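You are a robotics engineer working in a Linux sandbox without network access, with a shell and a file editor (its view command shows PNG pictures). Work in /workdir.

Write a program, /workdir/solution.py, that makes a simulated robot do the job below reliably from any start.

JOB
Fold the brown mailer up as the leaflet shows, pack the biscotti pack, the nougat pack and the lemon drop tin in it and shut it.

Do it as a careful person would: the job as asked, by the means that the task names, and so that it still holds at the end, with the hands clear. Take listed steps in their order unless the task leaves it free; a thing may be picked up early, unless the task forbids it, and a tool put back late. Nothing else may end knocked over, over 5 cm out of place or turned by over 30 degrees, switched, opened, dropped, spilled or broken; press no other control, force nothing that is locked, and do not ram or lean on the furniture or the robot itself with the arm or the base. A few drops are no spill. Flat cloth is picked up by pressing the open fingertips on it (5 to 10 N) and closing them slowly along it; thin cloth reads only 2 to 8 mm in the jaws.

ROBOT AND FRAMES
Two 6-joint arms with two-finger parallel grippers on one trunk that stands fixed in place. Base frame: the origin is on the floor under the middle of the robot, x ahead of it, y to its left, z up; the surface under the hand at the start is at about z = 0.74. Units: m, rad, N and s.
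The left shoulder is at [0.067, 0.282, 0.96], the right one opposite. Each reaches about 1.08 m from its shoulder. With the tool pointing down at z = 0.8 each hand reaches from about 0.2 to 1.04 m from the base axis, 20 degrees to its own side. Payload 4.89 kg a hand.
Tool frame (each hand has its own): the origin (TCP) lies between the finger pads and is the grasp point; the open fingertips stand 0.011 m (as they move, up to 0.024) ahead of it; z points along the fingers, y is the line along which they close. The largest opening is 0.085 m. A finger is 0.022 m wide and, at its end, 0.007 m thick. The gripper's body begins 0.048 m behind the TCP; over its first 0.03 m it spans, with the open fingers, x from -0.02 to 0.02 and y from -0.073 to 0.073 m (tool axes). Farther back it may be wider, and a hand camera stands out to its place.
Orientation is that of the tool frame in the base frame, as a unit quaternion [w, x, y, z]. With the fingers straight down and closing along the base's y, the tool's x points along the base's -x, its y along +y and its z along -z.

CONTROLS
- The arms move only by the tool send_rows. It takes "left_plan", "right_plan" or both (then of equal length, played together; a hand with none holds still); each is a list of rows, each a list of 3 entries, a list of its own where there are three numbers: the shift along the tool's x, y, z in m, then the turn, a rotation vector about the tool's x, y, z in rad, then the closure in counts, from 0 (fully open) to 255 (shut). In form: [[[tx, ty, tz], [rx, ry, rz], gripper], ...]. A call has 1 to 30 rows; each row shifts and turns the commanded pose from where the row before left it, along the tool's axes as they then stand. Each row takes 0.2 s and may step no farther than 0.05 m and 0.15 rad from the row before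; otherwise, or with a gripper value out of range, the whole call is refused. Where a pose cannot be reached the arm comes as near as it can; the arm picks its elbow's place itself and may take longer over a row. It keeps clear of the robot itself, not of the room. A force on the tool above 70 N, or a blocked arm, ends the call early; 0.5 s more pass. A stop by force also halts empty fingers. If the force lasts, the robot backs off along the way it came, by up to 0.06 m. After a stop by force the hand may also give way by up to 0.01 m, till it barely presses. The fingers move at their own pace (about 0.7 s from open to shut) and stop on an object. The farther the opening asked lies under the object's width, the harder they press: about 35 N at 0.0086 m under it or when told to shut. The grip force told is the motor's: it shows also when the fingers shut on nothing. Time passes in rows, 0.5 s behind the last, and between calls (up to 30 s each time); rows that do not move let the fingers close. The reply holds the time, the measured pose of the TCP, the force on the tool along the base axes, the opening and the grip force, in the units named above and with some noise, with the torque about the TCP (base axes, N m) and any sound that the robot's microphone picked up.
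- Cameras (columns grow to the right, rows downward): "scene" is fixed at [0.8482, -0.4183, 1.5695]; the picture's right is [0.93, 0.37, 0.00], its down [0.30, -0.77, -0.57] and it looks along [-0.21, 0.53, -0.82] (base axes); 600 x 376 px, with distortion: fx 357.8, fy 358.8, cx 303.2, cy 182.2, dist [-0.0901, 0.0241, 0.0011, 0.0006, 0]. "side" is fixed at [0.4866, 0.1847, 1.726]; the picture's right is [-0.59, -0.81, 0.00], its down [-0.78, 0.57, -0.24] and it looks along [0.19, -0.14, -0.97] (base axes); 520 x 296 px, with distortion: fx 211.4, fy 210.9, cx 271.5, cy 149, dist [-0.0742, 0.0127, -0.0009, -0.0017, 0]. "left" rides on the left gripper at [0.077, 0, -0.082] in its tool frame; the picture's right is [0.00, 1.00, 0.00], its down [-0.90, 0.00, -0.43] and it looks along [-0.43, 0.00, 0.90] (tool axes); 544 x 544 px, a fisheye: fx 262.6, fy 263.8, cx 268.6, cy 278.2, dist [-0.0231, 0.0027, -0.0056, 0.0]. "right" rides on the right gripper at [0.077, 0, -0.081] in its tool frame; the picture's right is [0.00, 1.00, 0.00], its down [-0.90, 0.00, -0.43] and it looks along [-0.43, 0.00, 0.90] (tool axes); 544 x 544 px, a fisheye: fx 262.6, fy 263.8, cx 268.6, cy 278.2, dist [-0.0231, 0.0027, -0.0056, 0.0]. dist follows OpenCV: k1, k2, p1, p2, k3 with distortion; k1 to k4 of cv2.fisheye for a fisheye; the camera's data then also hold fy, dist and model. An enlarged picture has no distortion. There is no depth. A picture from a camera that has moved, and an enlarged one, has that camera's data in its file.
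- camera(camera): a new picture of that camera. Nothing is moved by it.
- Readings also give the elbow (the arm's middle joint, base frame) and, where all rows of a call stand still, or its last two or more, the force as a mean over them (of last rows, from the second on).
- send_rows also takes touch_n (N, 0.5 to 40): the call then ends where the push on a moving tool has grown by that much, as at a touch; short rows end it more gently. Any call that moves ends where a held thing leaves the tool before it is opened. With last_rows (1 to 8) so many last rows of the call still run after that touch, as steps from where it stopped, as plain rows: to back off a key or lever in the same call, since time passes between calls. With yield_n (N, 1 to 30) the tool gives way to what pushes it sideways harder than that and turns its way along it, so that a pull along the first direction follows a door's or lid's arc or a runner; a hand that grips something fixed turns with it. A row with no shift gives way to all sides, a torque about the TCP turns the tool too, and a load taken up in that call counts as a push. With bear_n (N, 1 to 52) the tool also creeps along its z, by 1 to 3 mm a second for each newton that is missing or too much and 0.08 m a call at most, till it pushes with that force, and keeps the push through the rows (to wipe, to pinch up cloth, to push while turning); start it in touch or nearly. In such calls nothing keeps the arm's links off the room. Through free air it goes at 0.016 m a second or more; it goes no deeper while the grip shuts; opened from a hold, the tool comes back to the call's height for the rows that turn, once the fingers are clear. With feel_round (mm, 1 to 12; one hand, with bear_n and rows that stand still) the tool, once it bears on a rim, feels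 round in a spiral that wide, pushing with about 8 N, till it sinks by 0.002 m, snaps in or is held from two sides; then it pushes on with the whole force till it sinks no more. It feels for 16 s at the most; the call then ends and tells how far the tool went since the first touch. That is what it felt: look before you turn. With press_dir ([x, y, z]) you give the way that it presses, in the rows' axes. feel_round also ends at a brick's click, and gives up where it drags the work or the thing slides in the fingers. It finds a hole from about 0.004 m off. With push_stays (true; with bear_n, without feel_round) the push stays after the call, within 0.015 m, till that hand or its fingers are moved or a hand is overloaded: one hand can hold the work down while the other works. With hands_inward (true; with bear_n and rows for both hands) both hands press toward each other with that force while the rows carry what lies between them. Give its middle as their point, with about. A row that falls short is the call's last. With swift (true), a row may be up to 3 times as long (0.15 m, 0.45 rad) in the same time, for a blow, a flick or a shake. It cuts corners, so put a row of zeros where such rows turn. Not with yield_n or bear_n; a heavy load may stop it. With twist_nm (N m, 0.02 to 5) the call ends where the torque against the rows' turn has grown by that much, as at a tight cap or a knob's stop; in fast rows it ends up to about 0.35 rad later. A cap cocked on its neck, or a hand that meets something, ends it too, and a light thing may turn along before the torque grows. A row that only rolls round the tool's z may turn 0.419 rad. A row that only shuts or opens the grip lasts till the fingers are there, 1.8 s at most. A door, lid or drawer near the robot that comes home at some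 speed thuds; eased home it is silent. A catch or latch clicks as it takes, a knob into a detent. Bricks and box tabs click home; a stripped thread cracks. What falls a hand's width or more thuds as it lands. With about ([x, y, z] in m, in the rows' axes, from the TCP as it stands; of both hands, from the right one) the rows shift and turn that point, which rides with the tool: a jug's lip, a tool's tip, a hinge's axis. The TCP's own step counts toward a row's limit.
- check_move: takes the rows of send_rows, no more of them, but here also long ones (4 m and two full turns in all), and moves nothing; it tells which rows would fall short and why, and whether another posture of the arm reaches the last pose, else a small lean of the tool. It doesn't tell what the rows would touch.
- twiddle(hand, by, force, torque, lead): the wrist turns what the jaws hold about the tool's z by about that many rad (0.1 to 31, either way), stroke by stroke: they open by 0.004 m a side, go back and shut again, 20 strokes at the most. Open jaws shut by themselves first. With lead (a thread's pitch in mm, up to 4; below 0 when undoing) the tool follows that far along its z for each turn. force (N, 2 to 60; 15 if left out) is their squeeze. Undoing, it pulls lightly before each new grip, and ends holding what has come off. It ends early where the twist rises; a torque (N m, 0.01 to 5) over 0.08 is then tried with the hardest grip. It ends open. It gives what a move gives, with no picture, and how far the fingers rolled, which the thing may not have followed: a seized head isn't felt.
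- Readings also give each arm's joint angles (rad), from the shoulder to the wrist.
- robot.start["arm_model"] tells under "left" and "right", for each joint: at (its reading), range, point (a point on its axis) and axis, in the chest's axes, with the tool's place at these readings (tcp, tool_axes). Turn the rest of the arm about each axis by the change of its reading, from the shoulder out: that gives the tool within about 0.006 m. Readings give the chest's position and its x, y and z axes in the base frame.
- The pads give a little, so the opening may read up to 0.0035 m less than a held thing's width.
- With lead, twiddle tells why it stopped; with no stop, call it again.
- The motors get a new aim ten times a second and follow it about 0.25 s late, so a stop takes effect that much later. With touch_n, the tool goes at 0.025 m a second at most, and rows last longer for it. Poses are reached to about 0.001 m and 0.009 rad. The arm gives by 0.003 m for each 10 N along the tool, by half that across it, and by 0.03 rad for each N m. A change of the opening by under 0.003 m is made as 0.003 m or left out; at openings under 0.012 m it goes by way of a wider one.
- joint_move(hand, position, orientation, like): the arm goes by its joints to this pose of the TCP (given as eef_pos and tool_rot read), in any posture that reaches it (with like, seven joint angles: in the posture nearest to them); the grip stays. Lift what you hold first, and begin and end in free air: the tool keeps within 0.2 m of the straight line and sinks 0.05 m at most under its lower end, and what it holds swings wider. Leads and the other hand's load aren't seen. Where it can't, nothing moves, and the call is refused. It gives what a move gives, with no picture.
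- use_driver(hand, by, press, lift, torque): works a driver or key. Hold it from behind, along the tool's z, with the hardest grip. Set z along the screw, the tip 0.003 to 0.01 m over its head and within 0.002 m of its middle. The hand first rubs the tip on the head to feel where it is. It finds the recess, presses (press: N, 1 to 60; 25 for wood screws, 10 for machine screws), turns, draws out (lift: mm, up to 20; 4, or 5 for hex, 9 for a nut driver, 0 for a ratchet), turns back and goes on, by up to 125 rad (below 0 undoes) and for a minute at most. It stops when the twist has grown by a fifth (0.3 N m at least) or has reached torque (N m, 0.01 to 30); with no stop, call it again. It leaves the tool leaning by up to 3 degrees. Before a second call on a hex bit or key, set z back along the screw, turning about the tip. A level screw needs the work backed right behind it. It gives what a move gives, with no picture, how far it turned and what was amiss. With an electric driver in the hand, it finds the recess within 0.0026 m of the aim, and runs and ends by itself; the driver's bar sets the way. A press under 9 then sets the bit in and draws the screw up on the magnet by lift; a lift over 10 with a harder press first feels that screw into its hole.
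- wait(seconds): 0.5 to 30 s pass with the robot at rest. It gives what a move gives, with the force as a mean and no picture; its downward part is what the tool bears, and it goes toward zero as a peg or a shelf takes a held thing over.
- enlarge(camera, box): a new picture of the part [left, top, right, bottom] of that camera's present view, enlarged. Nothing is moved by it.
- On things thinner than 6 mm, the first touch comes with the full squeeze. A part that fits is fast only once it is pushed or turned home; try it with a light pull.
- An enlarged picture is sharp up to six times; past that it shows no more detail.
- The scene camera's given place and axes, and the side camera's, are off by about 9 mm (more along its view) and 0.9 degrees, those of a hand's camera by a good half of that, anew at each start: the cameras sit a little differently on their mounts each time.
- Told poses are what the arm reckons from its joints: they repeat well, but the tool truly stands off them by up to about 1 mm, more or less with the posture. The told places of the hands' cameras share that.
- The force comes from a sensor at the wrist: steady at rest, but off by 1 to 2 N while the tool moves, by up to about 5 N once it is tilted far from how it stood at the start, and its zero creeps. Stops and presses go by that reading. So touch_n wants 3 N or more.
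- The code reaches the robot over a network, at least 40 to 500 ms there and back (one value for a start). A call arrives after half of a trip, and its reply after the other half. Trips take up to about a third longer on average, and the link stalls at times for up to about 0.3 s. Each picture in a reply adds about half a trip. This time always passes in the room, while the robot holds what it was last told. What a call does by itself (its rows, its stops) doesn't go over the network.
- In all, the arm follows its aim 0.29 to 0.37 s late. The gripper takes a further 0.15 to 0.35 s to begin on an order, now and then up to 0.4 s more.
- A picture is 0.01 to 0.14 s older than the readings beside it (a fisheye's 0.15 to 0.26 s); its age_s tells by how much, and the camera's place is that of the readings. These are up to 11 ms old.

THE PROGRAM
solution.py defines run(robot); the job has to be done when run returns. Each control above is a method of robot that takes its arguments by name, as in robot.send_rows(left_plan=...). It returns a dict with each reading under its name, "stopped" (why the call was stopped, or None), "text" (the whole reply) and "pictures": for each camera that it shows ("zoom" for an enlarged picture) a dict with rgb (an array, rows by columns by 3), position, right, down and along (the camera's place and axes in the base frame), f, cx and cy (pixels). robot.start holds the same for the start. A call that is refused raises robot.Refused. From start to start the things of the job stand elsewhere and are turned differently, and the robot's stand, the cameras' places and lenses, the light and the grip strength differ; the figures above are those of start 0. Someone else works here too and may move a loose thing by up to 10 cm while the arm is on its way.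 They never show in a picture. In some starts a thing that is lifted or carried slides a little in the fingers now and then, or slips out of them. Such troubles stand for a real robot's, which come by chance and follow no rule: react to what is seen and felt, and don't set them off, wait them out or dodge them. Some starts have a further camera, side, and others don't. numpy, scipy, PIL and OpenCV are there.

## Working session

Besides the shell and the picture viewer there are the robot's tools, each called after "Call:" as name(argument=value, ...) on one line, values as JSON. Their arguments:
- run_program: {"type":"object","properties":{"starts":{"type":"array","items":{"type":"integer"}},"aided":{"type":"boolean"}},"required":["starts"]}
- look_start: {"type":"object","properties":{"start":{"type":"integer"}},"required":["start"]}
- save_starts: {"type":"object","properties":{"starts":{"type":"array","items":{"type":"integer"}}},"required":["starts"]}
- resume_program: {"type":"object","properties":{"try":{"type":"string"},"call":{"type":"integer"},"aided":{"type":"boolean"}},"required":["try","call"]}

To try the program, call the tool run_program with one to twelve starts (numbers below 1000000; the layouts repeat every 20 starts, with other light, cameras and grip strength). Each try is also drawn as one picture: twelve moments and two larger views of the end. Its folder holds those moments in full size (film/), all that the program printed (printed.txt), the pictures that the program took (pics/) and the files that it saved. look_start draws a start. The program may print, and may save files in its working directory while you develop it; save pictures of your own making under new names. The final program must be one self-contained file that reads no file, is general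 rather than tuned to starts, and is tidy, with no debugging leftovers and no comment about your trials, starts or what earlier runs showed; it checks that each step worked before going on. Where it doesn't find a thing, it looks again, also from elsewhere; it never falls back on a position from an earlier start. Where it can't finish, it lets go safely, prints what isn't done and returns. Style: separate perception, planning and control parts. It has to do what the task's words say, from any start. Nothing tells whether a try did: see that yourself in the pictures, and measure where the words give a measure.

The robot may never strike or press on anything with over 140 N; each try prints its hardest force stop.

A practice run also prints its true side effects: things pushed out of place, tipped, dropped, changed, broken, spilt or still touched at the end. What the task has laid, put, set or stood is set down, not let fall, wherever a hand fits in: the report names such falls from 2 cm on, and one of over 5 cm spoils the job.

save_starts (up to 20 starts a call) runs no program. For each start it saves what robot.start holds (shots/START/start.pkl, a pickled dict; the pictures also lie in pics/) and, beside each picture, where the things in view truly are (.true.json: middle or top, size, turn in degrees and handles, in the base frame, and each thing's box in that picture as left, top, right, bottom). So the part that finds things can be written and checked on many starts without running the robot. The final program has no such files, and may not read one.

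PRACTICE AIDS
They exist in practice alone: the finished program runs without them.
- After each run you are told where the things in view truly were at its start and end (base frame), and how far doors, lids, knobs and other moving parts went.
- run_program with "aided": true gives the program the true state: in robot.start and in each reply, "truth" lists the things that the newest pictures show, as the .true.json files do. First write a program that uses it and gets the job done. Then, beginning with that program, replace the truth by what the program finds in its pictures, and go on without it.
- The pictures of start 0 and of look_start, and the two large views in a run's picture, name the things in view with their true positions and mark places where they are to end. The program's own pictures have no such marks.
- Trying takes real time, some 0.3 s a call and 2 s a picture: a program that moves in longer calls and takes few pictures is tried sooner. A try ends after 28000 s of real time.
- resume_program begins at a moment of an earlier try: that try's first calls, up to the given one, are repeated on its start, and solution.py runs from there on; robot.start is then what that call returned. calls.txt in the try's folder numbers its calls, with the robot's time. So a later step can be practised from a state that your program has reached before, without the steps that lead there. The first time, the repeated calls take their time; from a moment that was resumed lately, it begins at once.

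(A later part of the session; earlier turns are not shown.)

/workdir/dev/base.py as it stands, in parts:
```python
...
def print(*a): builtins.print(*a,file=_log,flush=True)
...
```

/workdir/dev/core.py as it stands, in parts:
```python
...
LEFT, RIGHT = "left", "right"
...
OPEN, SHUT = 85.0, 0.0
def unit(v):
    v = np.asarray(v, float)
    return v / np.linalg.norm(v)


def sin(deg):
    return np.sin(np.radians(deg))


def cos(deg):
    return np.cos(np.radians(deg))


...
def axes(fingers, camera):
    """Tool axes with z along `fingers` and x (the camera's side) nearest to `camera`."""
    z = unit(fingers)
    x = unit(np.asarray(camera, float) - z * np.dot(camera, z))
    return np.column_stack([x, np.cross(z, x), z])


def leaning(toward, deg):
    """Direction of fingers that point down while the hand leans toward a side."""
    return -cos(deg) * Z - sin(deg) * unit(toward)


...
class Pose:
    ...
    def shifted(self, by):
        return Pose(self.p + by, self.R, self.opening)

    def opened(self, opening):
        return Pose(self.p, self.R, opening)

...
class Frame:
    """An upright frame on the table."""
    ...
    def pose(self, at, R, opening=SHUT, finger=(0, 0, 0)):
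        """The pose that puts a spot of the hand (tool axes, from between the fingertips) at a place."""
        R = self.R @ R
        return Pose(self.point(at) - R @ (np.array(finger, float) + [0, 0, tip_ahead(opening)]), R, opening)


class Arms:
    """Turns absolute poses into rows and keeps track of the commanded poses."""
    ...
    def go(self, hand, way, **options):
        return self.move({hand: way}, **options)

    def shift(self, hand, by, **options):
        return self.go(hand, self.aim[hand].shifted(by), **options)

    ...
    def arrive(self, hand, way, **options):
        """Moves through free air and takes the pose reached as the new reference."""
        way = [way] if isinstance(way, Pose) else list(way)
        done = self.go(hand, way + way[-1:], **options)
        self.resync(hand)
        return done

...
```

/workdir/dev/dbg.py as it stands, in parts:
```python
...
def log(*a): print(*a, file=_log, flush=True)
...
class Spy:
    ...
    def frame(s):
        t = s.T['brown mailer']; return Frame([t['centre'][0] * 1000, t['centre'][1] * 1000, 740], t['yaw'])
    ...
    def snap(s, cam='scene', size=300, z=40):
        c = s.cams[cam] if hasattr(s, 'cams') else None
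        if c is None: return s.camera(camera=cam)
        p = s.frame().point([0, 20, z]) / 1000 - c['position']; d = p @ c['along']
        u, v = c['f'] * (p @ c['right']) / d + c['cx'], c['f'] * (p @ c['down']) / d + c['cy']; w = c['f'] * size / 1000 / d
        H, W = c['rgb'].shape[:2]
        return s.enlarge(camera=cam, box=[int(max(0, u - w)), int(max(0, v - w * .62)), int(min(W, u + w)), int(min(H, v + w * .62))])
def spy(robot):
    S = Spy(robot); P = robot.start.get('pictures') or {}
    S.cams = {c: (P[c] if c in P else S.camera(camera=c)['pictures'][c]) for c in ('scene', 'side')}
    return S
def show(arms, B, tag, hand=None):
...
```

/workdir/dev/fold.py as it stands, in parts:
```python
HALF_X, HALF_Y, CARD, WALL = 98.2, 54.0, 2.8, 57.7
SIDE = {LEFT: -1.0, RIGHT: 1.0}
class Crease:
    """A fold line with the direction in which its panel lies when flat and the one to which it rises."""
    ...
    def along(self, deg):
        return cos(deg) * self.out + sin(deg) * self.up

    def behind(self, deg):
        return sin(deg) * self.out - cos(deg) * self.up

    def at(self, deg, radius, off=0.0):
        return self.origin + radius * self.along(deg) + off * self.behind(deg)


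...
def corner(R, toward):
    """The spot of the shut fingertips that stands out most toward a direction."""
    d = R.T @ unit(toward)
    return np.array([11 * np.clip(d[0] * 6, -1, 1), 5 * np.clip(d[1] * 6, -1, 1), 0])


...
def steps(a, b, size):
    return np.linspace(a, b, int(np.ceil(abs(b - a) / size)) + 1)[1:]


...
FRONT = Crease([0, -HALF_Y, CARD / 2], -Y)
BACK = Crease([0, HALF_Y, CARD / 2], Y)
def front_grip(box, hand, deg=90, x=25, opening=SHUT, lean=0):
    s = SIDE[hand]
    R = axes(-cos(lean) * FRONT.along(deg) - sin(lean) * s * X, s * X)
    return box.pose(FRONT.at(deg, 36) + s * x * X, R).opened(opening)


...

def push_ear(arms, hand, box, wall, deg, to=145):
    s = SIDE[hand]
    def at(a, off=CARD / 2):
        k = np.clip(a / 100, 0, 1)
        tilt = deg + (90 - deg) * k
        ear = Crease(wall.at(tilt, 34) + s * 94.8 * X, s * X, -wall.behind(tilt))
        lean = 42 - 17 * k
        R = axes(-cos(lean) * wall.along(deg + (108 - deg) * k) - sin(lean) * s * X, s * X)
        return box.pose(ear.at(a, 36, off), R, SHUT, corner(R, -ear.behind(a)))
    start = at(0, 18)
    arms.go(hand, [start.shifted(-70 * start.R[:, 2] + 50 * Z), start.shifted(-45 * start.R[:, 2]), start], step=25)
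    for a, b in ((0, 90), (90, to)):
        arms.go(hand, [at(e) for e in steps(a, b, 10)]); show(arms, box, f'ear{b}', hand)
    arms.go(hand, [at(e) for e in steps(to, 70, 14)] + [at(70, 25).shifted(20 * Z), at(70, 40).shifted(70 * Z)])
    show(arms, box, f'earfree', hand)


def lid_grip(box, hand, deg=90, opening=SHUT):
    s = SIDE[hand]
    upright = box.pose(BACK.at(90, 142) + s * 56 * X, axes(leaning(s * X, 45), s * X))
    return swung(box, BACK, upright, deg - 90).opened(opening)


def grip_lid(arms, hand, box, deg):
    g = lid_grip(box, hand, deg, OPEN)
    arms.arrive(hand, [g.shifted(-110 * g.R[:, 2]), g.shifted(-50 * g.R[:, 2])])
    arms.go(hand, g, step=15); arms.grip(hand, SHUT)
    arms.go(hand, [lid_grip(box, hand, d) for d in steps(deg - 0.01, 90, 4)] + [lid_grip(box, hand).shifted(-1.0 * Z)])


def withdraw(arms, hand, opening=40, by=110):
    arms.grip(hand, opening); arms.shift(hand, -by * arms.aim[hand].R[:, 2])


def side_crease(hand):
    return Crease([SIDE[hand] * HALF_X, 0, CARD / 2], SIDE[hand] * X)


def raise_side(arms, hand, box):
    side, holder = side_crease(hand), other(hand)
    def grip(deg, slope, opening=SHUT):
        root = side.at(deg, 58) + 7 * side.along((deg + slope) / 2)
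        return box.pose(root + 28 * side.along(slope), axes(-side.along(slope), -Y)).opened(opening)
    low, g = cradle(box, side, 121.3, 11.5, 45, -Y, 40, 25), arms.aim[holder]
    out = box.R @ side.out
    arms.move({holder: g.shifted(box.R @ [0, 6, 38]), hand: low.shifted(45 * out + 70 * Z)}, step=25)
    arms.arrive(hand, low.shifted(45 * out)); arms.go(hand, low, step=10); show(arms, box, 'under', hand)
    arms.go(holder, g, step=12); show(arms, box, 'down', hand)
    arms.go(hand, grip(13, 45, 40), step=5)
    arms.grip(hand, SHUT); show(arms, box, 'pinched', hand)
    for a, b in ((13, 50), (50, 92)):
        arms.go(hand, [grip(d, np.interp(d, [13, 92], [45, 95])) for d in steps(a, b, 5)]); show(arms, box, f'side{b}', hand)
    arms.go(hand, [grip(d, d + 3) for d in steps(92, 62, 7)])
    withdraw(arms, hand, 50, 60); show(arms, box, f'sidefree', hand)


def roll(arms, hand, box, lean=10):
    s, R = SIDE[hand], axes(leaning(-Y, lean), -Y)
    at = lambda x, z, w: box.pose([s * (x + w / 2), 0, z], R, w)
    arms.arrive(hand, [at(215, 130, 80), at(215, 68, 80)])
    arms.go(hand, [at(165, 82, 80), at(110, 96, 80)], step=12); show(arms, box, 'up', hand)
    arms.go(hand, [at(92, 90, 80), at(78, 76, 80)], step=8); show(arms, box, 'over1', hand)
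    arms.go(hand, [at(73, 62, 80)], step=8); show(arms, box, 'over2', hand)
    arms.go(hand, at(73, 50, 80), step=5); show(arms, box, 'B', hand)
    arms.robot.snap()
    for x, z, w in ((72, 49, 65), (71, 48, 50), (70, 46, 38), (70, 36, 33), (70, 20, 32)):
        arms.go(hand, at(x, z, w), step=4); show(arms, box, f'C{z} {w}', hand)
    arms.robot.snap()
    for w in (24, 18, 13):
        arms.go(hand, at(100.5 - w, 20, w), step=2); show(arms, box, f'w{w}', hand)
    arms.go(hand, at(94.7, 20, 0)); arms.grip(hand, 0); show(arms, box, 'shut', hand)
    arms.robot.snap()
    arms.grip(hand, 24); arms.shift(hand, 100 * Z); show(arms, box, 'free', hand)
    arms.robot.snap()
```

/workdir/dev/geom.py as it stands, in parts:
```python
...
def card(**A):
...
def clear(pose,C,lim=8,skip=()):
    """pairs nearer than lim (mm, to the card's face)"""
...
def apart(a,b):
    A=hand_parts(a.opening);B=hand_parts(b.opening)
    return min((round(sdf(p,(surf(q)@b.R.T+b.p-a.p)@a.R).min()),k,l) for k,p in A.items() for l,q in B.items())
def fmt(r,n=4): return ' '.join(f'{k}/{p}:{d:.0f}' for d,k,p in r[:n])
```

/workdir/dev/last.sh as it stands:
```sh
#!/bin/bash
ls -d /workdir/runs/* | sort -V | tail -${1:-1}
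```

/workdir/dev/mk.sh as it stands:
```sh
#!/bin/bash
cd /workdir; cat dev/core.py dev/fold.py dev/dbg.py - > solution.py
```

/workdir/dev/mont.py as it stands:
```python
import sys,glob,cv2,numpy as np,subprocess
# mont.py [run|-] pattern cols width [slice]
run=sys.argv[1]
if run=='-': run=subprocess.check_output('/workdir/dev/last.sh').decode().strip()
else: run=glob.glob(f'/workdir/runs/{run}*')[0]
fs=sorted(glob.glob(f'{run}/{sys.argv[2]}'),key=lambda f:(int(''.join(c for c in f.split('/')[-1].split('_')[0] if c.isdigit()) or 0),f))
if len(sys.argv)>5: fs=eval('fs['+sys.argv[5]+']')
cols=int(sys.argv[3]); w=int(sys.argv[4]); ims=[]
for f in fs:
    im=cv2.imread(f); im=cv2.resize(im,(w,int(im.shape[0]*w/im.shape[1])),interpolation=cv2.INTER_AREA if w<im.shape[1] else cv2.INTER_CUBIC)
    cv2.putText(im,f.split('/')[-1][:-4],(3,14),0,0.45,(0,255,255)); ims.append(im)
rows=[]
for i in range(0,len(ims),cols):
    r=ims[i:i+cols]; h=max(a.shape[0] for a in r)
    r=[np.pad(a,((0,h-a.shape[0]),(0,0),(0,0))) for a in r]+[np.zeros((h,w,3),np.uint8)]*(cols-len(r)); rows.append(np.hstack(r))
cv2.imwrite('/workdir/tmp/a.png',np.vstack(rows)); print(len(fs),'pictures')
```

View /workdir/tmp/a.png

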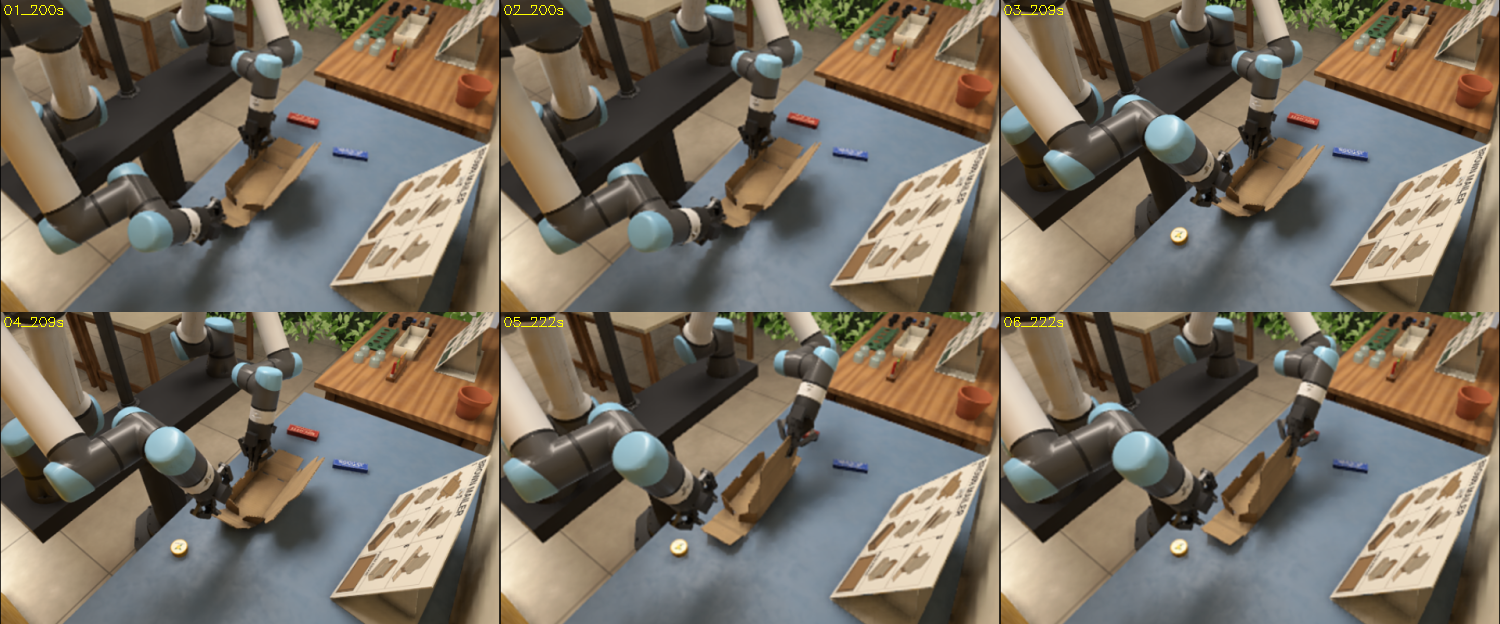

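```bash
cd /workdir
cat > tmp/ear.py <<'E'
exec(open('/workdir/dev/geom.py').read()); exec(open('/workdir/dev/fold.py').read())
import itertools
B=Frame([0,0,0],0)
def ear_pose(wall,deg,a,lo,lb,u=38,v=28,off=1.4,s=1,az=0):
    ear=Crease(wall.at(deg,v)+s*94.8*X,s*X,-wall.behind(deg))
    up=unit(wall.along(deg)+np.tan(np.radians(lo))*s*X+np.tan(np.radians(lb))*wall.behind(deg))
    R=axes(-up,cos(az)*s*X-sin(az)*Y)
    return B.pose(ear.at(a,u,off),R,SHUT,corner(R,-ear.behind(a)))
for wall,n,deg in ((BACK,'b',76),(FRONT,'f',90)):
  for a in (0,30,60,90,115,140):
    res=[]
    Cs=[card(f=90,b=76 if a else 68,RbE=a if n=='b' else 70,RfE=a if n=='f' else 0)]
    for lo,lb in itertools.product((10,20,30,40,50),(-40,-30,-20,-10,0,10,20)):
        p=ear_pose(wall,deg if a or n=='f' else 68,a,lo,lb); r=clear(p,Cs[0],25)
        own=min([d for d,k,q in r if q=='R'+n+'E' and k.startswith('tip')] or [9])
        oth=[x for x in r if not(x[2]=='R'+n+'E' and x[1].startswith('tip'))]
        if own>-1.2: res.append((oth[0][0] if oth else 25,lo,lb,own,fmt(oth,2)))
    res.sort(reverse=True); print(n,a,[x[:3] for x in res[:9]],res[0][4])
E
python3 tmp/ear.py | sed 's/np.float64//g'
```

```text
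b 0 [((11.5), 40, 20), ((10.7), 50, 20), ((6.2), 30, 20), ((-1.1), 20, 20), ((-3.8), 10, 20)] fing+/RbE:12 outer+/RW:16
b 30 [((14.8), 30, 20), ((13.2), 30, 10), ((12.5), 40, 10), ((12.3), 50, -10), ((12.1), 40, 20), ((11.6), 30, 0), ((11.5), 50, -20), ((11.1), 50, -30), ((10.8), 40, -10)] tip-/Rout:15 fing+/RbE:15
b 60 [((17.0), 40, 0), ((16.8), 50, -20), ((16.1), 50, -10), ((16.0), 40, -10), ((15.7), 50, -30), ((15.3), 40, 10), ((14.6), 50, -40), ((14.4), 50, 0), ((14.4), 40, -20)] tip-/Rout:17 fing+/RbE:17
b 90 [((18.9), 40, -30), ((18.7), 50, -40), ((18.2), 40, -40), ((17.9), 50, -20), ((17.9), 50, -30), ((17.8), 50, -10), ((16.9), 50, 0), ((16.2), 30, -30), ((15.9), 30, -40)] fing-/RbE:19 fing+/RbE:19
b 115 [((18.0), 30, -30), ((16.6), 40, -30), ((15.8), 50, -30), ((15.7), 20, -30), ((14.8), 10, -40), ((13.7), 10, -30), ((13.4), 20, -40), ((11.4), 30, -40), ((10.7), 50, 0)] fing-/RbE:18 outer-/RW:18
b 140 [((15.4), 10, -40), ((14.5), 10, -30), ((14.1), 20, -40), ((12.7), 20, -30), ((10.1), 30, -40), ((8.2), 30, -30), ((8.0), 40, -40), ((7.2), 50, -40), ((3.0), 40, -30)] outer+/f:15 outer+/RfE:17
f 0 [((11.7), 30, 20), ((11.5), 40, 20), ((10.7), 50, 20), ((10.6), 20, 20), ((8.9), 10, 20)] fing-/RfE:12 tip-/f:18
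f 30 [((13.9), 20, 20), ((13.2), 30, 10), ((12.8), 30, 20), ((12.1), 20, 10), ((12.1), 10, 20), ((11.6), 30, 0), ((11.1), 50, -30), ((10.8), 40, 10), ((10.8), 40, -10)] fing-/RfE:14 tip+/Rout:16
f 60 [((15.1), 30, 0), ((14.1), 20, 20), ((14.0), 50, -40), ((13.9), 30, 10), ((13.9), 30, -10), ((13.4), 20, 10), ((13.3), 40, -20), ((13.1), 40, -30), ((12.7), 20, 0)] fing-/RfE:15 tip+/Rout:16
f 90 [((15.6), 30, 0), ((14.7), 30, 10), ((13.5), 30, 20), ((12.5), 40, 0), ((12.3), 20, 0), ((12.1), 20, 10), ((11.7), 40, 10), ((11.7), 40, -10), ((11.4), 40, 20)] tip+/Rout:16 tip-/Rout:16
f 115 [((12.5), 40, 10), ((10.6), 50, 20), ((9.9), 20, 0), ((9.8), 50, 10), ((9.6), 40, 20), ((9.4), 30, 0), ((9.2), 10, -10), ((8.8), 30, 10), ((7.4), 40, 0)] outer+/f:12 tip+/Rout:12
f 140 [((9.2), 10, -20), ((8.2), 20, -10), ((7.7), 10, -10), ((4.6), 30, 0), ((4.3), 50, 0), ((4.2), 20, 0), ((4.0), 30, -10), ((3.8), 40, 0), ((3.5), 10, 0)] knuck-/RW:9 knuck-/lid:9
```

```bash
cd /workdir; python3 - <<'E'
s=open('dev/fold.py').read()
i=s.index('def push_ear'); j=s.index('def lid_grip')
s=s[:i]+'''def grip_front(arms, hand, box, deg):
    g = front_grip(box, hand, deg, 50, 40, 18)
    arms.arrive(hand, [g.shifted(-120 * g.R[:, 2]), g.shifted(-45 * g.R[:, 2])])
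    arms.go(hand, g, step=15); arms.grip(hand, SHUT)
    arms.go(hand, [front_grip(box, hand, d, 50, SHUT, 18) for d in steps(deg - 0.01, 90, 4)])


def push_ear(arms, hand, box, wall, deg, to=142):
    s = SIDE[hand]
    stages = [0, 60, 90, 115, 140]
    outward, backward, wall_deg = {FRONT: ([35, 35, 35, 30, 22], [12, 3, 0, -3, -8], [deg] * 5),
                                   BACK: ([40, 40, 35, 25, 15], [15, -5, -25, -30, -35], deg + np.array([0, 8, 10, 8, 3]))}[wall]
    def at(a, off=CARD / 2):
        out, back, tilt = (np.interp(a, stages, v) for v in (outward, backward, wall_deg))
        ear = Crease(wall.at(tilt, 28) + s * 94.8 * X, s * X, -wall.behind(tilt))
        R = axes(-wall.along(tilt) - np.tan(np.radians(out)) * s * X - np.tan(np.radians(back)) * wall.behind(tilt), s * X)
        return box.pose(ear.at(a, 37, off), R, SHUT, corner(R, -ear.behind(a)))
    start = at(0, 18)
    arms.go(hand, [start.shifted(-90 * start.R[:, 2] + 50 * Z), start.shifted(-45 * start.R[:, 2]), start], step=25)
    for a, b in ((0, 90), (90, to)):
        arms.go(hand, [at(e) for e in steps(a, b, 10)]); show(arms, box, f'ear{b}', hand)
    last = at(80, 25)
    arms.go(hand, [at(e) for e in steps(to, 80, 14)] + [last, last.shifted(-70 * last.R[:, 2])])
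    show(arms, box, f'earfree', hand)


'''+s[j:]
s=s.replace("def raise_side(arms, hand, box):","def raise_side(arms, hand, box, hoist):").replace("g.shifted(box.R @ [0, 6, 38])","g.shifted(box.R @ hoist)")
s=s.replace("axes(-side.along(slope), -Y)).opened(opening)","axes(-side.along(slope) + 0.14 * Y, -Y)).opened(opening)")
open('dev/fold.py','w').write(s)
E
cat > tmp/c.py <<'E'
exec(open('/workdir/dev/geom.py').read()); exec(open('/workdir/dev/fold.py').read())
B=Frame([0,0,0],0); side=side_crease(RIGHT)
def grip(deg, slope, opening=SHUT):
    root = side.at(deg, 58) + 7 * side.along((deg + slope) / 2)
    return B.pose(root + 28 * side.along(slope), axes(-side.along(slope)+.14*Y, -Y)).opened(opening)
for d in (50,70,92):
    sl=np.interp(d,[13,92],[45,95]); g=grip(d,sl)
    print(d,fmt(clear(g,card(f=85,b=88,lid=3,fE=85,bE=85,Rout=d,Rtop=(sl-d)/2,Rin=(sl-d)/2),20,[('tip','Rin'),('fing','Rin'),('inner','Rin')])),apart(g,lid_grip(B,LEFT)))
R=axes(leaning(-Y,10),-Y); at=lambda x,z,w:B.pose([x+w/2,0,z],R,w)
for x,z,w in((110,96,80),(78,76,80),(73,50,80),(70,46,38),(70,20,32),(88,20,12)):
    print(x,z,w,fmt(clear(at(x,z,w),card(f=85,b=88,lid=3,fE=90,bE=90,Rout=90,Rtop=90,Rin=90 if w<35 else 0),20,[('tip','Rin')])),apart(at(x,z,w),lid_grip(B,LEFT)))
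print(apart(front_grip(B,LEFT,90,50,40,18),front_grip(B,RIGHT,90,50,0,18)), apart(lid_grip(B,LEFT),front_grip(B,RIGHT,90,50,0,18)))
print(fmt(clear(front_grip(B,RIGHT,90,50,0,18),card(f=90,b=88,lid=3,fE=70,bE=70),20),8))
E
python3 tmp/c.py
dev/mk.sh <<'E'
def run(robot):
    S = spy(robot); A = Arms(S); B = S.frame()
    grip_front(A, LEFT, B, 81); B = S.frame(); show(A, B, 'grip', LEFT)
    push_ear(A, RIGHT, B, BACK, 67); push_ear(A, RIGHT, B, FRONT, 90)
    grip_front(A, RIGHT, B, 90); withdraw(A, LEFT); show(A, B, 'swap', RIGHT)
    push_ear(A, LEFT, B, BACK, 67); push_ear(A, LEFT, B, FRONT, 90)
    grip_lid(A, LEFT, B, 67); show(A, B, 'lid', LEFT); withdraw(A, RIGHT);  show(A, B, 'lid', LEFT)
    raise_side(A, RIGHT, B, [0, 0, 46])
    roll(A, RIGHT, B, 10)
E
```

```text
50  (181, 'outer+', 'tip-')
70  (138, 'outer+', 'tip-')
92 plug/tuck:6 (89, 'outer+', 'tip-')
110 96 80  (134, 'outer+', 'tip-')
78 76 80 tip+/Rtop:18 (107, 'outer+', 'tip-')
73 50 80 plug/lid:13 plug/RW:14 fing+/Rin:15 plug/tuck:16 (106, 'outer+', 'tip-')
70 46 38 tip-/Rout:8 tip-/Rtop:8 plug/tuck:11 fing+/Rin:11 (87, 'outer+', 'tip-')
70 20 32 fing-/Rout:2 tip-/Rout:2 tip-/Rtop:2 fing-/Rtop:3 (91, 'outer+', 'tip-')
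88 20 12 fing-/Rout:-0 tip-/Rout:0 tip-/Rtop:0 fing+/Rin:1 (101, 'outer+', 'tip-')
(52, 'plug', 'plug') (114, 'tip-', 'plug')
tip+/f:-1 tip-/f:-1 fing+/f:5 fing-/f:5 inner+/f:11 inner-/f:11 inner+/RfE:18 inner-/RfE:18
```

Call:
resume_program(try="runs/019_start18", call=84, aided=true)

```text
start 18: the program ran to its end; ended at 277 s after 66 calls; force stops 0; side effects: treat box lid is still touched; treat box flap is still touched; picture: runs/024_start18/film.png
truly, at the start (base frame, m): brown mailer middle [0.635, -0.072, 0.741], turned -94.0 degrees; biscotti pack middle [0.548, 0.277, 0.751], turned -170.0 degrees; brown mailer inside top [0.639, -0.072, 0.743], turned -94.0 degrees; nougat pack middle [0.763, 0.211, 0.749], turned 21.0 degrees; lemon drop tin middle [0.506, -0.341, 0.75], turned -153.0 degrees; brown mailer left inner wall middle [0.648, 0.119, 0.741], turned to 0.0 degrees (shut 90.0, open 0.0); brown mailer left wall top middle [0.646, 0.088, 0.741], turned to 0.0 degrees (shut 90.0, open 0.0); brown mailer right front ear middle [0.545, -0.185, 0.741], turned to -0.0 degrees (shut 90.0, open 0.0); brown mailer left front ear middle [0.561, 0.052, 0.741], turned to -0.0 degrees (shut 90.0, open 0.0); brown mailer left outer wall middle [0.643, 0.055, 0.741], turned to -0.0 degrees (shut 90.0, open 0.0); brown mailer right outer wall middle [0.626, -0.199, 0.741], turned to -0.0 degrees (shut 90.0, open 0.0); brown mailer right wall top middle [0.624, -0.231, 0.741], turned to 0.0 degrees (shut 90.0, open 0.0); brown mailer front wall middle [0.552, -0.066, 0.741], turned to 0.0 degrees (shut 90.0, open 0.0); brown mailer right inner wall middle [0.622, -0.263, 0.741], turned to 0.0 degrees (shut 90.0, open 0.0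); brown mailer left back ear middle [0.724, 0.041, 0.741], turned to 0.0 degrees (shut 90.0, open 0.0); brown mailer right back ear middle [0.708, -0.196, 0.741], turned to 0.0 degrees (shut 90.0, open 0.0)
truly, at the end (base frame, m): brown mailer middle [0.57, -0.063, 0.742], turned -88.0 degrees; biscotti pack middle [0.548, 0.277, 0.751], turned -170.0 degrees; brown mailer inside top [0.574, -0.062, 0.744], turned -88.0 degrees; nougat pack middle [0.763, 0.211, 0.749], turned 21.0 degrees; lemon drop tin middle [0.506, -0.341, 0.75], turned -153.0 degrees; brown mailer left lid wing middle [0.624, 0.049, 0.852], turned to 0.0 degrees (shut 90.0, open 0.0); brown mailer right lid wing middle [0.632, -0.168, 0.854], turned to 0.0 degrees (shut 90.0, open 0.0); brown mailer tuck flap middle [0.628, -0.059, 0.93], turned to -0.1 degrees (shut 90.0, open 0.0); brown mailer right inner wall middle [0.574, -0.173, 0.807], turned to 70.6 degrees (shut 90.0, open 0.0); brown mailer lid middle [0.628, -0.059, 0.852], turned to 4.0 degrees (shut 90.0, open 0.0); brown mailer right wall top middle [0.575, -0.198, 0.791], turned to 32.4 degrees (shut 90.0, open 0.0); brown mailer right front ear middle [0.537, -0.164, 0.774], turned to 77.5 degrees (shut 90.0, open 0.0); brown mailer right back ear middle [0.606, -0.159, 0.772], turned to 83.1 degrees (shut 90.0, open 0.0); brown mailer right outer wall middle [0.575, -0.179, 0.765], turned to 50.3 degrees (shut 90.0, open 0.0); brown mailer left back ear middle [0.6, 0.042, 0.771], turned to 69.0 degrees (shut 90.0, open 0.0); brown mailer back wall middle [0.626, -0.06, 0.771], turned to 86.0 degrees (shut 90.0, open 0.0)
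truly, parts that move: brown mailer left inner wall turns from 90 (shut) to 0 (open) degrees: 0 at the start, 0 to 0 on the way, -0 at the end; brown mailer left wall top turns from 90 (shut) to 0 (open) degrees: 0 at the start, 0 to 0 on the way, 0 at the end; brown mailer right front ear turns from 90 (shut) to 0 (open) degrees: -0 at the start, -1.3 to 145.6 on the way, 77.5 at the end; brown mailer left front ear turns from 90 (shut) to 0 (open) degrees: -0 at the start, -1.3 to 141.9 on the way, 72.5 at the end; brown mailer left outer wall turns from 90 (shut) to 0 (open) degrees: -0 at the start, -0 to 0.2 on the way, 0.2 at the end; brown mailer right outer wall turns from 90 (shut) to 0 (open) degrees: -0 at the start, -0 to 90.5 on the way, 50.3 at the end; brown mailer right wall top turns from 90 (shut) to 0 (open) degrees: 0 at the start, 0 to 63.6 on the way, 32.4 at the end; brown mailer front wall turns from 90 (shut) to 0 (open) degrees: 0 at the start, 0 to 90.1 on the way, 78.9 at the end
```

```bash
cd /workdir; cat runs/024_start18/log.txt | cut -c1-190 | sed 's/  */ /g'; python3 dev/mont.py - 'pics/*zoom.png' 2 700 -4:
```

```text
 6 grip L[-49.9 -54.1 36.9] w3 F[ 0.2 -0.8 0.9] RF[-0.7 0.2 -0.3] box[0. 0.] 0 | b=67 f=90
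 8 ear90 R[105.2 25.3 32.3] w0 F[ 1.4 1.1 -1.3] LF[-1. -0.7 0.4] box[0. 1.] 0 | b=82 f=90 RbE=91
 9 ear142 R[77.2 36.7 33. ] w0 F[ 0.7 -0.8 -0.9] LF[-0.6 -0.1 0.5] box[0. 1.] 1 | b=66 f=90 RbE=136
 10 earfree R[174.9 29.5 87.6] w0 F[-0.2 0.9 -1.7] LF[-0.2 -0.4 0. ] box[0. 1.] 0 | b=65 f=90 RbE=69
 12 ear90 R[105.1 -17.7 23.9] w0 F[ 1.3 -0.2 -1.2] LF[-1.3 0.2 0.3] box[-1. 2.] 1 | b=65 f=90 RbE=69 RfE=90
 13 ear142 R[ 76.5 -26.1 25.9] w0 F[ 1.4 1.4 -1.1] LF[-1.1 -0.9 0.4] box[0. 1.] 0 | b=65 f=90 RbE=69 RfE=146
 14 earfree R[174.3 -28.6 81. ] w0 F[-0.4 1.2 -1.5] LF[-0.3 -0.1 -0.1] box[0. 1.] 0 | b=65 f=90 RbE=69 RfE=74
 20 swap R[ 49.6 -53.9 37.5] w3 F[ 0.2 0.9 -0.2] LF[ 0.2 -0.3 -0.3] box[0. 0.] 0 | b=64 f=90 RbE=69 RfE=74
 22 ear90 L[-105.7 24.7 31.1] w0 F[-1. -0.3 0.8] RF[ 0.2 0.3 -0.7] box[0. 0.] 0 | b=81 f=90 LbE=89 RbE=69 RfE=74
 23 ear142 L[-77.4 35.9 32.5] w0 F[-0.8 -0.9 0.1] RF[ 0.1 1.1 -0.6] box[1. 1.] 0 | b=66 f=90 LbE=137 RbE=69 RfE=74
 24 earfree L[-175.3 29.3 86.6] w0 F[ 0.2 -0.6 -0.1] RF[-0.4 1.1 -0.9] box[0. 0.] 0 | f=90 LbE=69 RbE=69 RfE=74
 26 ear90 L[-105. -18.3 22.9] w0 F[-1.2 -1.3 0.2] RF[ 0.1 1. -0.9] box[1. 1.] 0 | f=90 LbE=69 LfE=89 RbE=69 RfE=74
 27 ear142 L[-76.5 -26. 24.6] w0 F[-0.9 0.4 0.3] RF[ 0.6 -0.2 -0.9] box[ 1. -0.] 0 | b=65 f=90 LbE=69 LfE=142 RbE=69 RfE=74
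 28 earfree L[-175. -28.8 80.4] w0 F[ 0.4 -0.5 0.1] RF[-0.2 0.7 -1. ] box[0. 0.] 0 | b=65 f=90 LbE=69 LfE=73 RbE=69 RfE=74
 32 lid L[-56.3 54.8 143.7] w3 F[ 0.2 -0.4 4.6] RF[-1.4 0.2 -1.8] box[0. 0.] 0 | b=88 f=90 LbE=69 lid=2 RbE=69 RfE=74
 34 lid L[-56.3 54.7 143.7] w3 F[ 0.4 -0.2 4.7] RF[-0.3 0.7 -1.4] box[0. 0.] 0 | b=88 f=82 LbE=69 LfE=73 lid=2 RbE=69 RfE=74
 37 under R[185.5 -0.2 20.4] w40 F[ 0.8 0.7 -1.9] LF[-0.6 -1.2 -0.6] box[-2. 5.] 0 tilt23 | b=67 LbE=69 RbE=69 RfE=74 Rout=3
 38 down R[185.3 -0.3 20.4] w40 F[ 0.8 0.4 -2.2] LF[ 0.1 -0.6 4.8] box[0. 0.] 0 | b=88 LbE=69 lid=2 RbE=69 RfE=74 Rin=3 Rout=8 Rtop=4
 40 pinched R[180.2 -0.1 37.4] w3 F[ 0.2 1.1 -2.1] LF[ 0.9 -0.6 4.2] box[-0. -1.] 0 | b=87 LbE=69 lid=3 RbE=69 RfE=74 Rin=16 Rout=14 Rtop=15
 41 side50 R[148.4 -0. 77.5] w3 F[ 0.9 -0.5 -2.3] LF[ 0.2 -0.1 3.5] box[-0. -3.] 0 | b=85 LbE=69 lid=5 RbE=83 RfE=77 Rin=9 Rout=51 Rtop=8
 42 side92 R[93.9 -0.1 93.8] w3 F[ 2.2 -2.4 -1.3] LF[-2.4 0.3 3. ] box[-1. -2.] 0 | b=86 LbE=69 lid=4 RbE=90 RfE=90 Rin=2 Rout=90 Rtop=3
 45 sidefree R[166.7 -9.1 140.6] w50 F[-0.5 0.4 -1.6] LF[-0.6 -0.8 4.5] box[-0. -2.] 0 | b=86 LbE=69 lid=4 RbE=82 RfE=74 Rin=3 Rout=42
 47 up R[150.9 -0.3 97.5] w82 F[-0.1 -0.5 -0.5] LF[-1.3 -0.6 3.9] box[-1. -2.] 0 | b=86 LbE=69 lid=4 RbE=87 RfE=84 Rin=12 Rout=73 Rtop=20
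 48 over1 R[118.2 0.3 78.1] w81 F[-0.2 -0.7 2.9] LF[-0.7 -0.5 4.3] box[-1. -2.] 0 | b=87 LbE=69 lid=4 RbE=90 RfE=93 Rin=19 Rout=90 Rtop=38
 49 over2 R[112.4 0.5 65.4] w82 F[-0.5 0.2 4.7] LF[-0.3 -0.7 4.2] box[-1. -2.] 0 | b=87 LbE=69 lid=4 RbE=89 RfE=95 Rin=24 Rout=90 Rtop=63
 50 B R[112.2 0.7 54.1] w82 F[-1.5 0.2 5.5] LF[-0.4 -0.8 4.5] box[-1. -2.] 0 | b=87 f=75 lid=4 RbE=89 RfE=93 Rin=54 Rout=88 Rtop=64
 52 C49 65 R[104.6 1.1 51.4] w67 F[-0.6 0.9 2.7] LF[ 0.4 -0.8 4.9] box[-0. -2.] 0 | b=87 f=75 lid=3 RbE=89 RfE=89 Rin=65 Rout=87 Rtop=61
 53 C48 50 R[96.2 0.2 49.8] w51 F[ 0.3 -0. 1.9] LF[ 1.3 -0.6 4.1] box[-0. -2.] 0 | b=87 f=75 lid=3 RbE=89 RfE=89 Rin=69 Rout=87 Rtop=60
 54 C46 38 R[90.1 -0.1 46.6] w38 F[-0.7 0.4 1.3] LF[ 1. -0.6 4.1] box[-0. -2.] 0 | b=87 f=75 lid=3 RbE=89 RfE=89 Rin=71 Rout=87 Rtop=59
 55 C36 33 R[87.1 -0.2 37.6] w33 F[-1.7 -1.1 3.2] LF[ 1.3 -0.7 4.1] box[-0. -2.] 0 | b=87 f=75 lid=3 RbE=89 RfE=89 Rin=84 Rout=88 Rtop=56
 56 C20 32 R[86.1 0.1 22.5] w34 F[-2.7 0.4 4.6] LF[ 1.2 -0.8 4.5] box[-0. -2.] 0 | b=87 f=76 lid=3 RbE=89 RfE=89 Rin=100 Rout=89 Rtop=51
 58 w24 R[88.4 0.2 21.1] w26 F[-4.6 0.7 1.2] LF[ 3.8 -0.4 4.9] box[ 1. -2.] 0 | b=87 f=76 lid=3 RbE=89 RfE=89 Rin=110 Rout=89 Rtop=47
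 59 w18 R[90.5 -0.1 21.3] w22 F[-5.2 0.7 1.5] LF[ 4. -0.6 4.7] box[ 1. -2.] 0 | b=87 f=77 lid=3 RbE=89 RfE=89 Rin=114 Rout=90 Rtop=48
 60 w13 R[92.9 0.3 20.8] w17 F[-5.2 0.8 1.2] LF[ 4.2 -0.7 4.6] box[ 2. -2.] 1 | b=87 f=77 lid=3 RbE=90 RfE=89 Rin=117 Rout=90 Rtop=51
 62 shut R[95.5 -0.3 20.2] w9 F[-0.9 -1.1 -0.9] LF[ 1.3 -0.7 4.3] box[-0. -3.] 0 | b=87 f=78 lid=3 RbE=90 RfE=90 Rin=122 Rout=90 Rtop=57
 65 free R[ 95.7 -0.3 120.6] w24 F[-0.4 -0.1 -0.8] LF[ 1.1 -0.7 4.8] box[ 2. -3.] 0 | b=86 LbE=69 lid=4 RbE=83 RfE=78 Rin=71 Rout=50 Rtop=32
4 pictures
```

View /workdir/tmp/a.png

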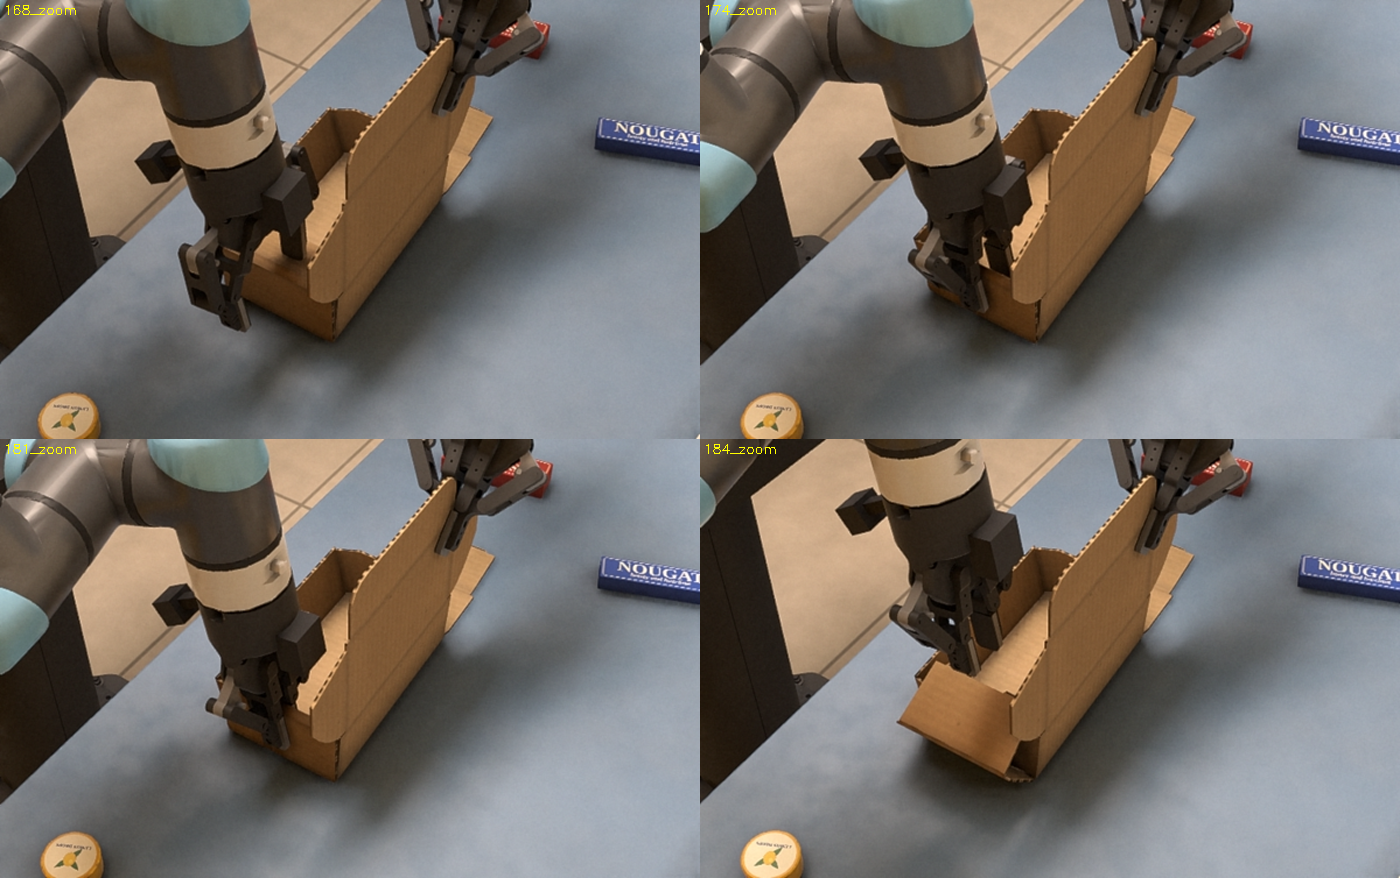

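```bash
cd /workdir
dev/mk.sh <<'E'
def run(robot):
    S = spy(robot); A = Arms(S); B = S.frame(); A.aim[LEFT].opening = 0; hand = RIGHT; A.aim[RIGHT].opening = 32
    s, R = 1, axes(leaning(-Y, 10), -Y)
    at = lambda x, z, w: B.pose([s * (x + w / 2), 0, z], R, w)
    for w in (24, 18, 13):
        A.go(hand, at(100 - w, 28, w), step=2); show(A, B, f'w{w}', hand)
    A.go(hand, at(95, 28, 0)); A.grip(hand, 0); show(A, B, 'shut', hand)
    for k in range(7):
        A.shift(hand, -2 * Z, step=1); show(A, B, 'press', hand)
    S.snap()
    A.grip(hand, 24); show(A, B, 'open', hand); A.shift(hand, 100 * Z); show(A, B, 'free', hand)
    S.snap()
E
```

```text
(no output)
```

Call:
resume_program(try="runs/024_start18", call=140, aided=true)

```text
start 18: the program ran to its end; ended at 285 s after 18 calls; force stops 0; side effects: treat box lid is still touched; treat box flap is still touched; picture: runs/025_start18/film.png
truly, at the start (base frame, m): brown mailer middle [0.635, -0.072, 0.741], turned -94.0 degrees; biscotti pack middle [0.548, 0.277, 0.751], turned -170.0 degrees; brown mailer inside top [0.639, -0.072, 0.743], turned -94.0 degrees; nougat pack middle [0.763, 0.211, 0.749], turned 21.0 degrees; lemon drop tin middle [0.506, -0.341, 0.75], turned -153.0 degrees; brown mailer left inner wall middle [0.648, 0.119, 0.741], turned to 0.0 degrees (shut 90.0, open 0.0); brown mailer left wall top middle [0.646, 0.088, 0.741], turned to 0.0 degrees (shut 90.0, open 0.0); brown mailer right front ear middle [0.545, -0.185, 0.741], turned to -0.0 degrees (shut 90.0, open 0.0); brown mailer left front ear middle [0.561, 0.052, 0.741], turned to -0.0 degrees (shut 90.0, open 0.0); brown mailer left outer wall middle [0.643, 0.055, 0.741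], turned to -0.0 degrees (shut 90.0, open 0.0); brown mailer right outer wall middle [0.626, -0.199, 0.741], turned to -0.0 degrees (shut 90.0, open 0.0); brown mailer right wall top middle [0.624, -0.231, 0.741], turned to 0.0 degrees (shut 90.0, open 0.0); brown mailer front wall middle [0.552, -0.066, 0.741], turned to 0.0 degrees (shut 90.0, open 0.0); brown mailer right inner wall middle [0.622, -0.263, 0.741], turned to 0.0 degrees (shut 90.0, open 0.0); brown mailer left back ear middle [0.724, 0.041, 0.741], turned to 0.0 degrees (shut 90.0, open 0.0); brown mailer right back ear middle [0.708, -0.196, 0.741], turned to 0.0 degrees (shut 90.0, open 0.0)
truly, at the end (base frame, m): brown mailer middle [0.568, -0.062, 0.742], turned -88.0 degrees; biscotti pack middle [0.548, 0.277, 0.751], turned -170.0 degrees; brown mailer inside top [0.572, -0.062, 0.744], turned -88.0 degrees; nougat pack middle [0.763, 0.211, 0.749], turned 21.0 degrees; lemon drop tin middle [0.506, -0.341, 0.75], turned -153.0 degrees; brown mailer left lid wing middle [0.624, 0.049, 0.852], turned to 0.0 degrees (shut 90.0, open 0.0); brown mailer right lid wing middle [0.632, -0.167, 0.853], turned to 0.0 degrees (shut 90.0, open 0.0); brown mailer right inner wall middle [0.573, -0.172, 0.806], turned to 71.8 degrees (shut 90.0, open 0.0); brown mailer tuck flap middle [0.628, -0.059, 0.93], turned to 0.1 degrees (shut 90.0, open 0.0); brown mailer lid middle [0.628, -0.059, 0.852], turned to 5.0 degrees (shut 90.0, open 0.0); brown mailer right wall top middle [0.574, -0.197, 0.791], turned to 32.4 degrees (shut 90.0, open 0.0); brown mailer right front ear middle [0.537, -0.163, 0.774], turned to 78.8 degrees (shut 90.0, open 0.0); brown mailer right back ear middle [0.605, -0.159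, 0.772], turned to 82.2 degrees (shut 90.0, open 0.0); brown mailer right outer wall middle [0.573, -0.179, 0.765], turned to 50.6 degrees (shut 90.0, open 0.0); brown mailer left back ear middle [0.599, 0.043, 0.771], turned to 69.0 degrees (shut 90.0, open 0.0); brown mailer back wall middle [0.625, -0.06, 0.771], turned to 84.8 degrees (shut 90.0, open 0.0)
truly, parts that move: brown mailer left inner wall turns from 90 (shut) to 0 (open) degrees: 0 at the start, 0 to 0 on the way, -0 at the end; brown mailer left wall top turns from 90 (shut) to 0 (open) degrees: 0 at the start, 0 to 0 on the way, 0 at the end; brown mailer right front ear turns from 90 (shut) to 0 (open) degrees: -0 at the start, -1.3 to 145.6 on the way, 78.8 at the end; brown mailer left front ear turns from 90 (shut) to 0 (open) degrees: -0 at the start, -1.3 to 141.9 on the way, 72.5 at the end; brown mailer left outer wall turns from 90 (shut) to 0 (open) degrees: -0 at the start, -0 to 0.2 on the way, 0.2 at the end; brown mailer right outer wall turns from 90 (shut) to 0 (open) degrees: -0 at the start, -0 to 90.5 on the way, 50.6 at the end; brown mailer right wall top turns from 90 (shut) to 0 (open) degrees: 0 at the start, 0 to 63.6 on the way, 32.4 at the end; brown mailer front wall turns from 90 (shut) to 0 (open) degrees: 0 at the start, 0 to 90.1 on the way, 80.6 at the end
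```

```bash
cd /workdir; cat > dev/lg.sh <<'E'
#!/bin/bash
cat $(/workdir/dev/last.sh)/log.txt | sed 's/  */ /g; s/\[ /[/g; s/ \]/]/g; s/\. / /g; s/\.\]/]/g' | cut -c1-${1:-200}
E
chmod +x dev/lg.sh; dev/lg.sh
```

```text
 3 w24 R[88.8 -0.6 25.1] w27 F[0 0.4 -4] LF[-0.3 -1 4.2] box[2 -2] 0 tilt1 | b=86 f=76 lid=4 RbE=89 RfE=89 Rin=109 Rout=89 Rtop=47
 4 w18 R[91.8 -0.2 25.8] w22 F[-2.8 0.6 -3.1] LF[1.8 -1.4 4.1] box[3 -2] 0 tilt1 | b=86 f=76 lid=4 RbE=89 RfE=89 Rin=114 Rout=90 Rtop=47
 5 w13 R[93.7 -0.6 26.2] w19 F[-2.9 1.1 -3.2] LF[1.8 -1.2 4.3] box[3 -3] 0 tilt1 | b=86 f=77 lid=5 RbE=90 RfE=89 Rin=116 Rout=90 Rtop=50
 7 shut R[96.3 -0.3 25.3] w10 F[0.2 -0.8 -3.9] LF[-0 -0.6 4.1] box[2 -3] 0 tilt2 | b=86 f=78 lid=5 RbE=90 RfE=90 Rin=123 Rout=90 Rtop=56
 8 press R[96.2 -0.3 24.1] w9 F[-0.9 -0.7 -1.5] LF[1.6 -0.6 4.4] box[1 -3] 0 tilt1 | b=86 f=79 lid=5 RbE=90 RfE=90 Rin=122 Rout=90 Rtop=57
 9 press R[95.9 -0.1 22.5] w9 F[-1.5 -0.2 1.8] LF[3.2 -0.7 3.9] box[1 -3] 0 tilt1 | b=86 f=79 lid=5 RbE=90 RfE=90 Rin=122 Rout=90 Rtop=58
 10 press R[95.9 -0.1 22.1] w9 F[-0.6 -1.4 5.8] LF[3 -1.4 4.2] box[1 -3] 0 tilt1 | b=86 f=80 lid=4 RbE=90 RfE=90 Rin=122 Rout=90 Rtop=58
 11 press R[96 -0.3 21.5] w9 F[0.1 -2.6 8.8] LF[2.6 -1.7 4.3] box[1 -2] 0 | b=86 f=80 lid=4 RbE=90 RfE=90 Rin=121 Rout=90 Rtop=58
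 12 press R[96 -0.3 21.5] w9 F[0.2 -3.4 14] LF[2.4 -1.5 4.1] box[1 -2] 0 | b=86 f=80 lid=4 RbE=90 RfE=90 Rin=121 Rout=90 Rtop=59
 13 press R[96 -0.3 21.4] w9 F[0.8 -4.2 18.7] LF[2.5 -1.3 3.8] box[1 -2] 0 | b=86 f=80 lid=4 RbE=90 RfE=90 Rin=120 Rout=90 Rtop=59
 14 press R[96 -0.3 21.4] w9 F[1.2 -5.1 23.5] LF[2.4 -1.4 3.7] box[1 -2] 0 | b=86 f=80 lid=4 RbE=90 RfE=90 Rin=120 Rout=90 Rtop=60
 16 open R[95.7 -0.2 22] w24 F[-1.6 0.6 -0.5] LF[1.4 -1.2 4.3] box[1 -2] 0 | b=86 f=81 lid=4 RbE=90 RfE=89 Rin=114 Rout=90 Rtop=54
 17 free R[94.7 -1.2 112] w24 F[-0.4 0 -0.8] LF[1.2 -0.5 3.6] box[1 -3] 0 | b=85 LbE=69 lid=5 RbE=82 RfE=79 Rin=72 Rout=51 Rtop=32
```

```bash
cd /workdir
python3 - <<'E'
s=open('dev/fold.py').read()
i=s.index('def roll'); s=s[:i]+'''def roll(arms, hand, box, lean=40):
    s = SIDE[hand]
    def at(x, z, w, lean=lean, y=24):
        return box.pose([s * (x + w / 2), y, z], axes(leaning(-Y, lean), -Y), w)
    arms.arrive(hand, [at(215, 130, 80, 12, 0), at(215, 68, 80, 12, 0)])
    arms.go(hand, [at(165, 82, 80, 12, 0), at(110, 96, 80, 12, 0)], step=12); show(arms, box, 'up', hand)
    arms.go(hand, [at(92, 90, 80, 12, 0), at(78, 76, 80, 12, 0), at(73, 62, 80, 12, 0), at(73, 50, 80, 12, 0)], step=8); show(arms, box, 'B', hand)
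    for x, z, w, l, y in ((71, 48, 50, 15, 3), (70, 44, 38, 20, 6), (70, 30, 32, 30, 15), (78, 26, 23, lean, 24)):
        arms.go(hand, at(x, z, w, l, y), step=4); show(arms, box, f'C{z} {w}', hand)
    arms.robot.snap()
    for z, w in ((22, 18), (19, 18), (16, 18), (14, 18), (14, 15), (14, 12), (14, 9), (14, 6)):
        arms.go(hand, at(min(100.5 - w, 94.7 - w / 2), z, w), step=1); show(arms, box, f'z{z} w{w}', hand)
    arms.robot.snap()
    arms.grip(hand, 24); show(arms, box, 'open', hand); arms.shift(hand, 100 * Z); show(arms, box, 'free', hand)
    arms.robot.snap()
'''
open('dev/fold.py','w').write(s)
E
dev/mk.sh <<'E'
def run(robot):
    S = spy(robot); A = Arms(S); B = S.frame(); A.aim[LEFT].opening = 0
    roll(A, RIGHT, B)
E
```

```text
(no output)
```

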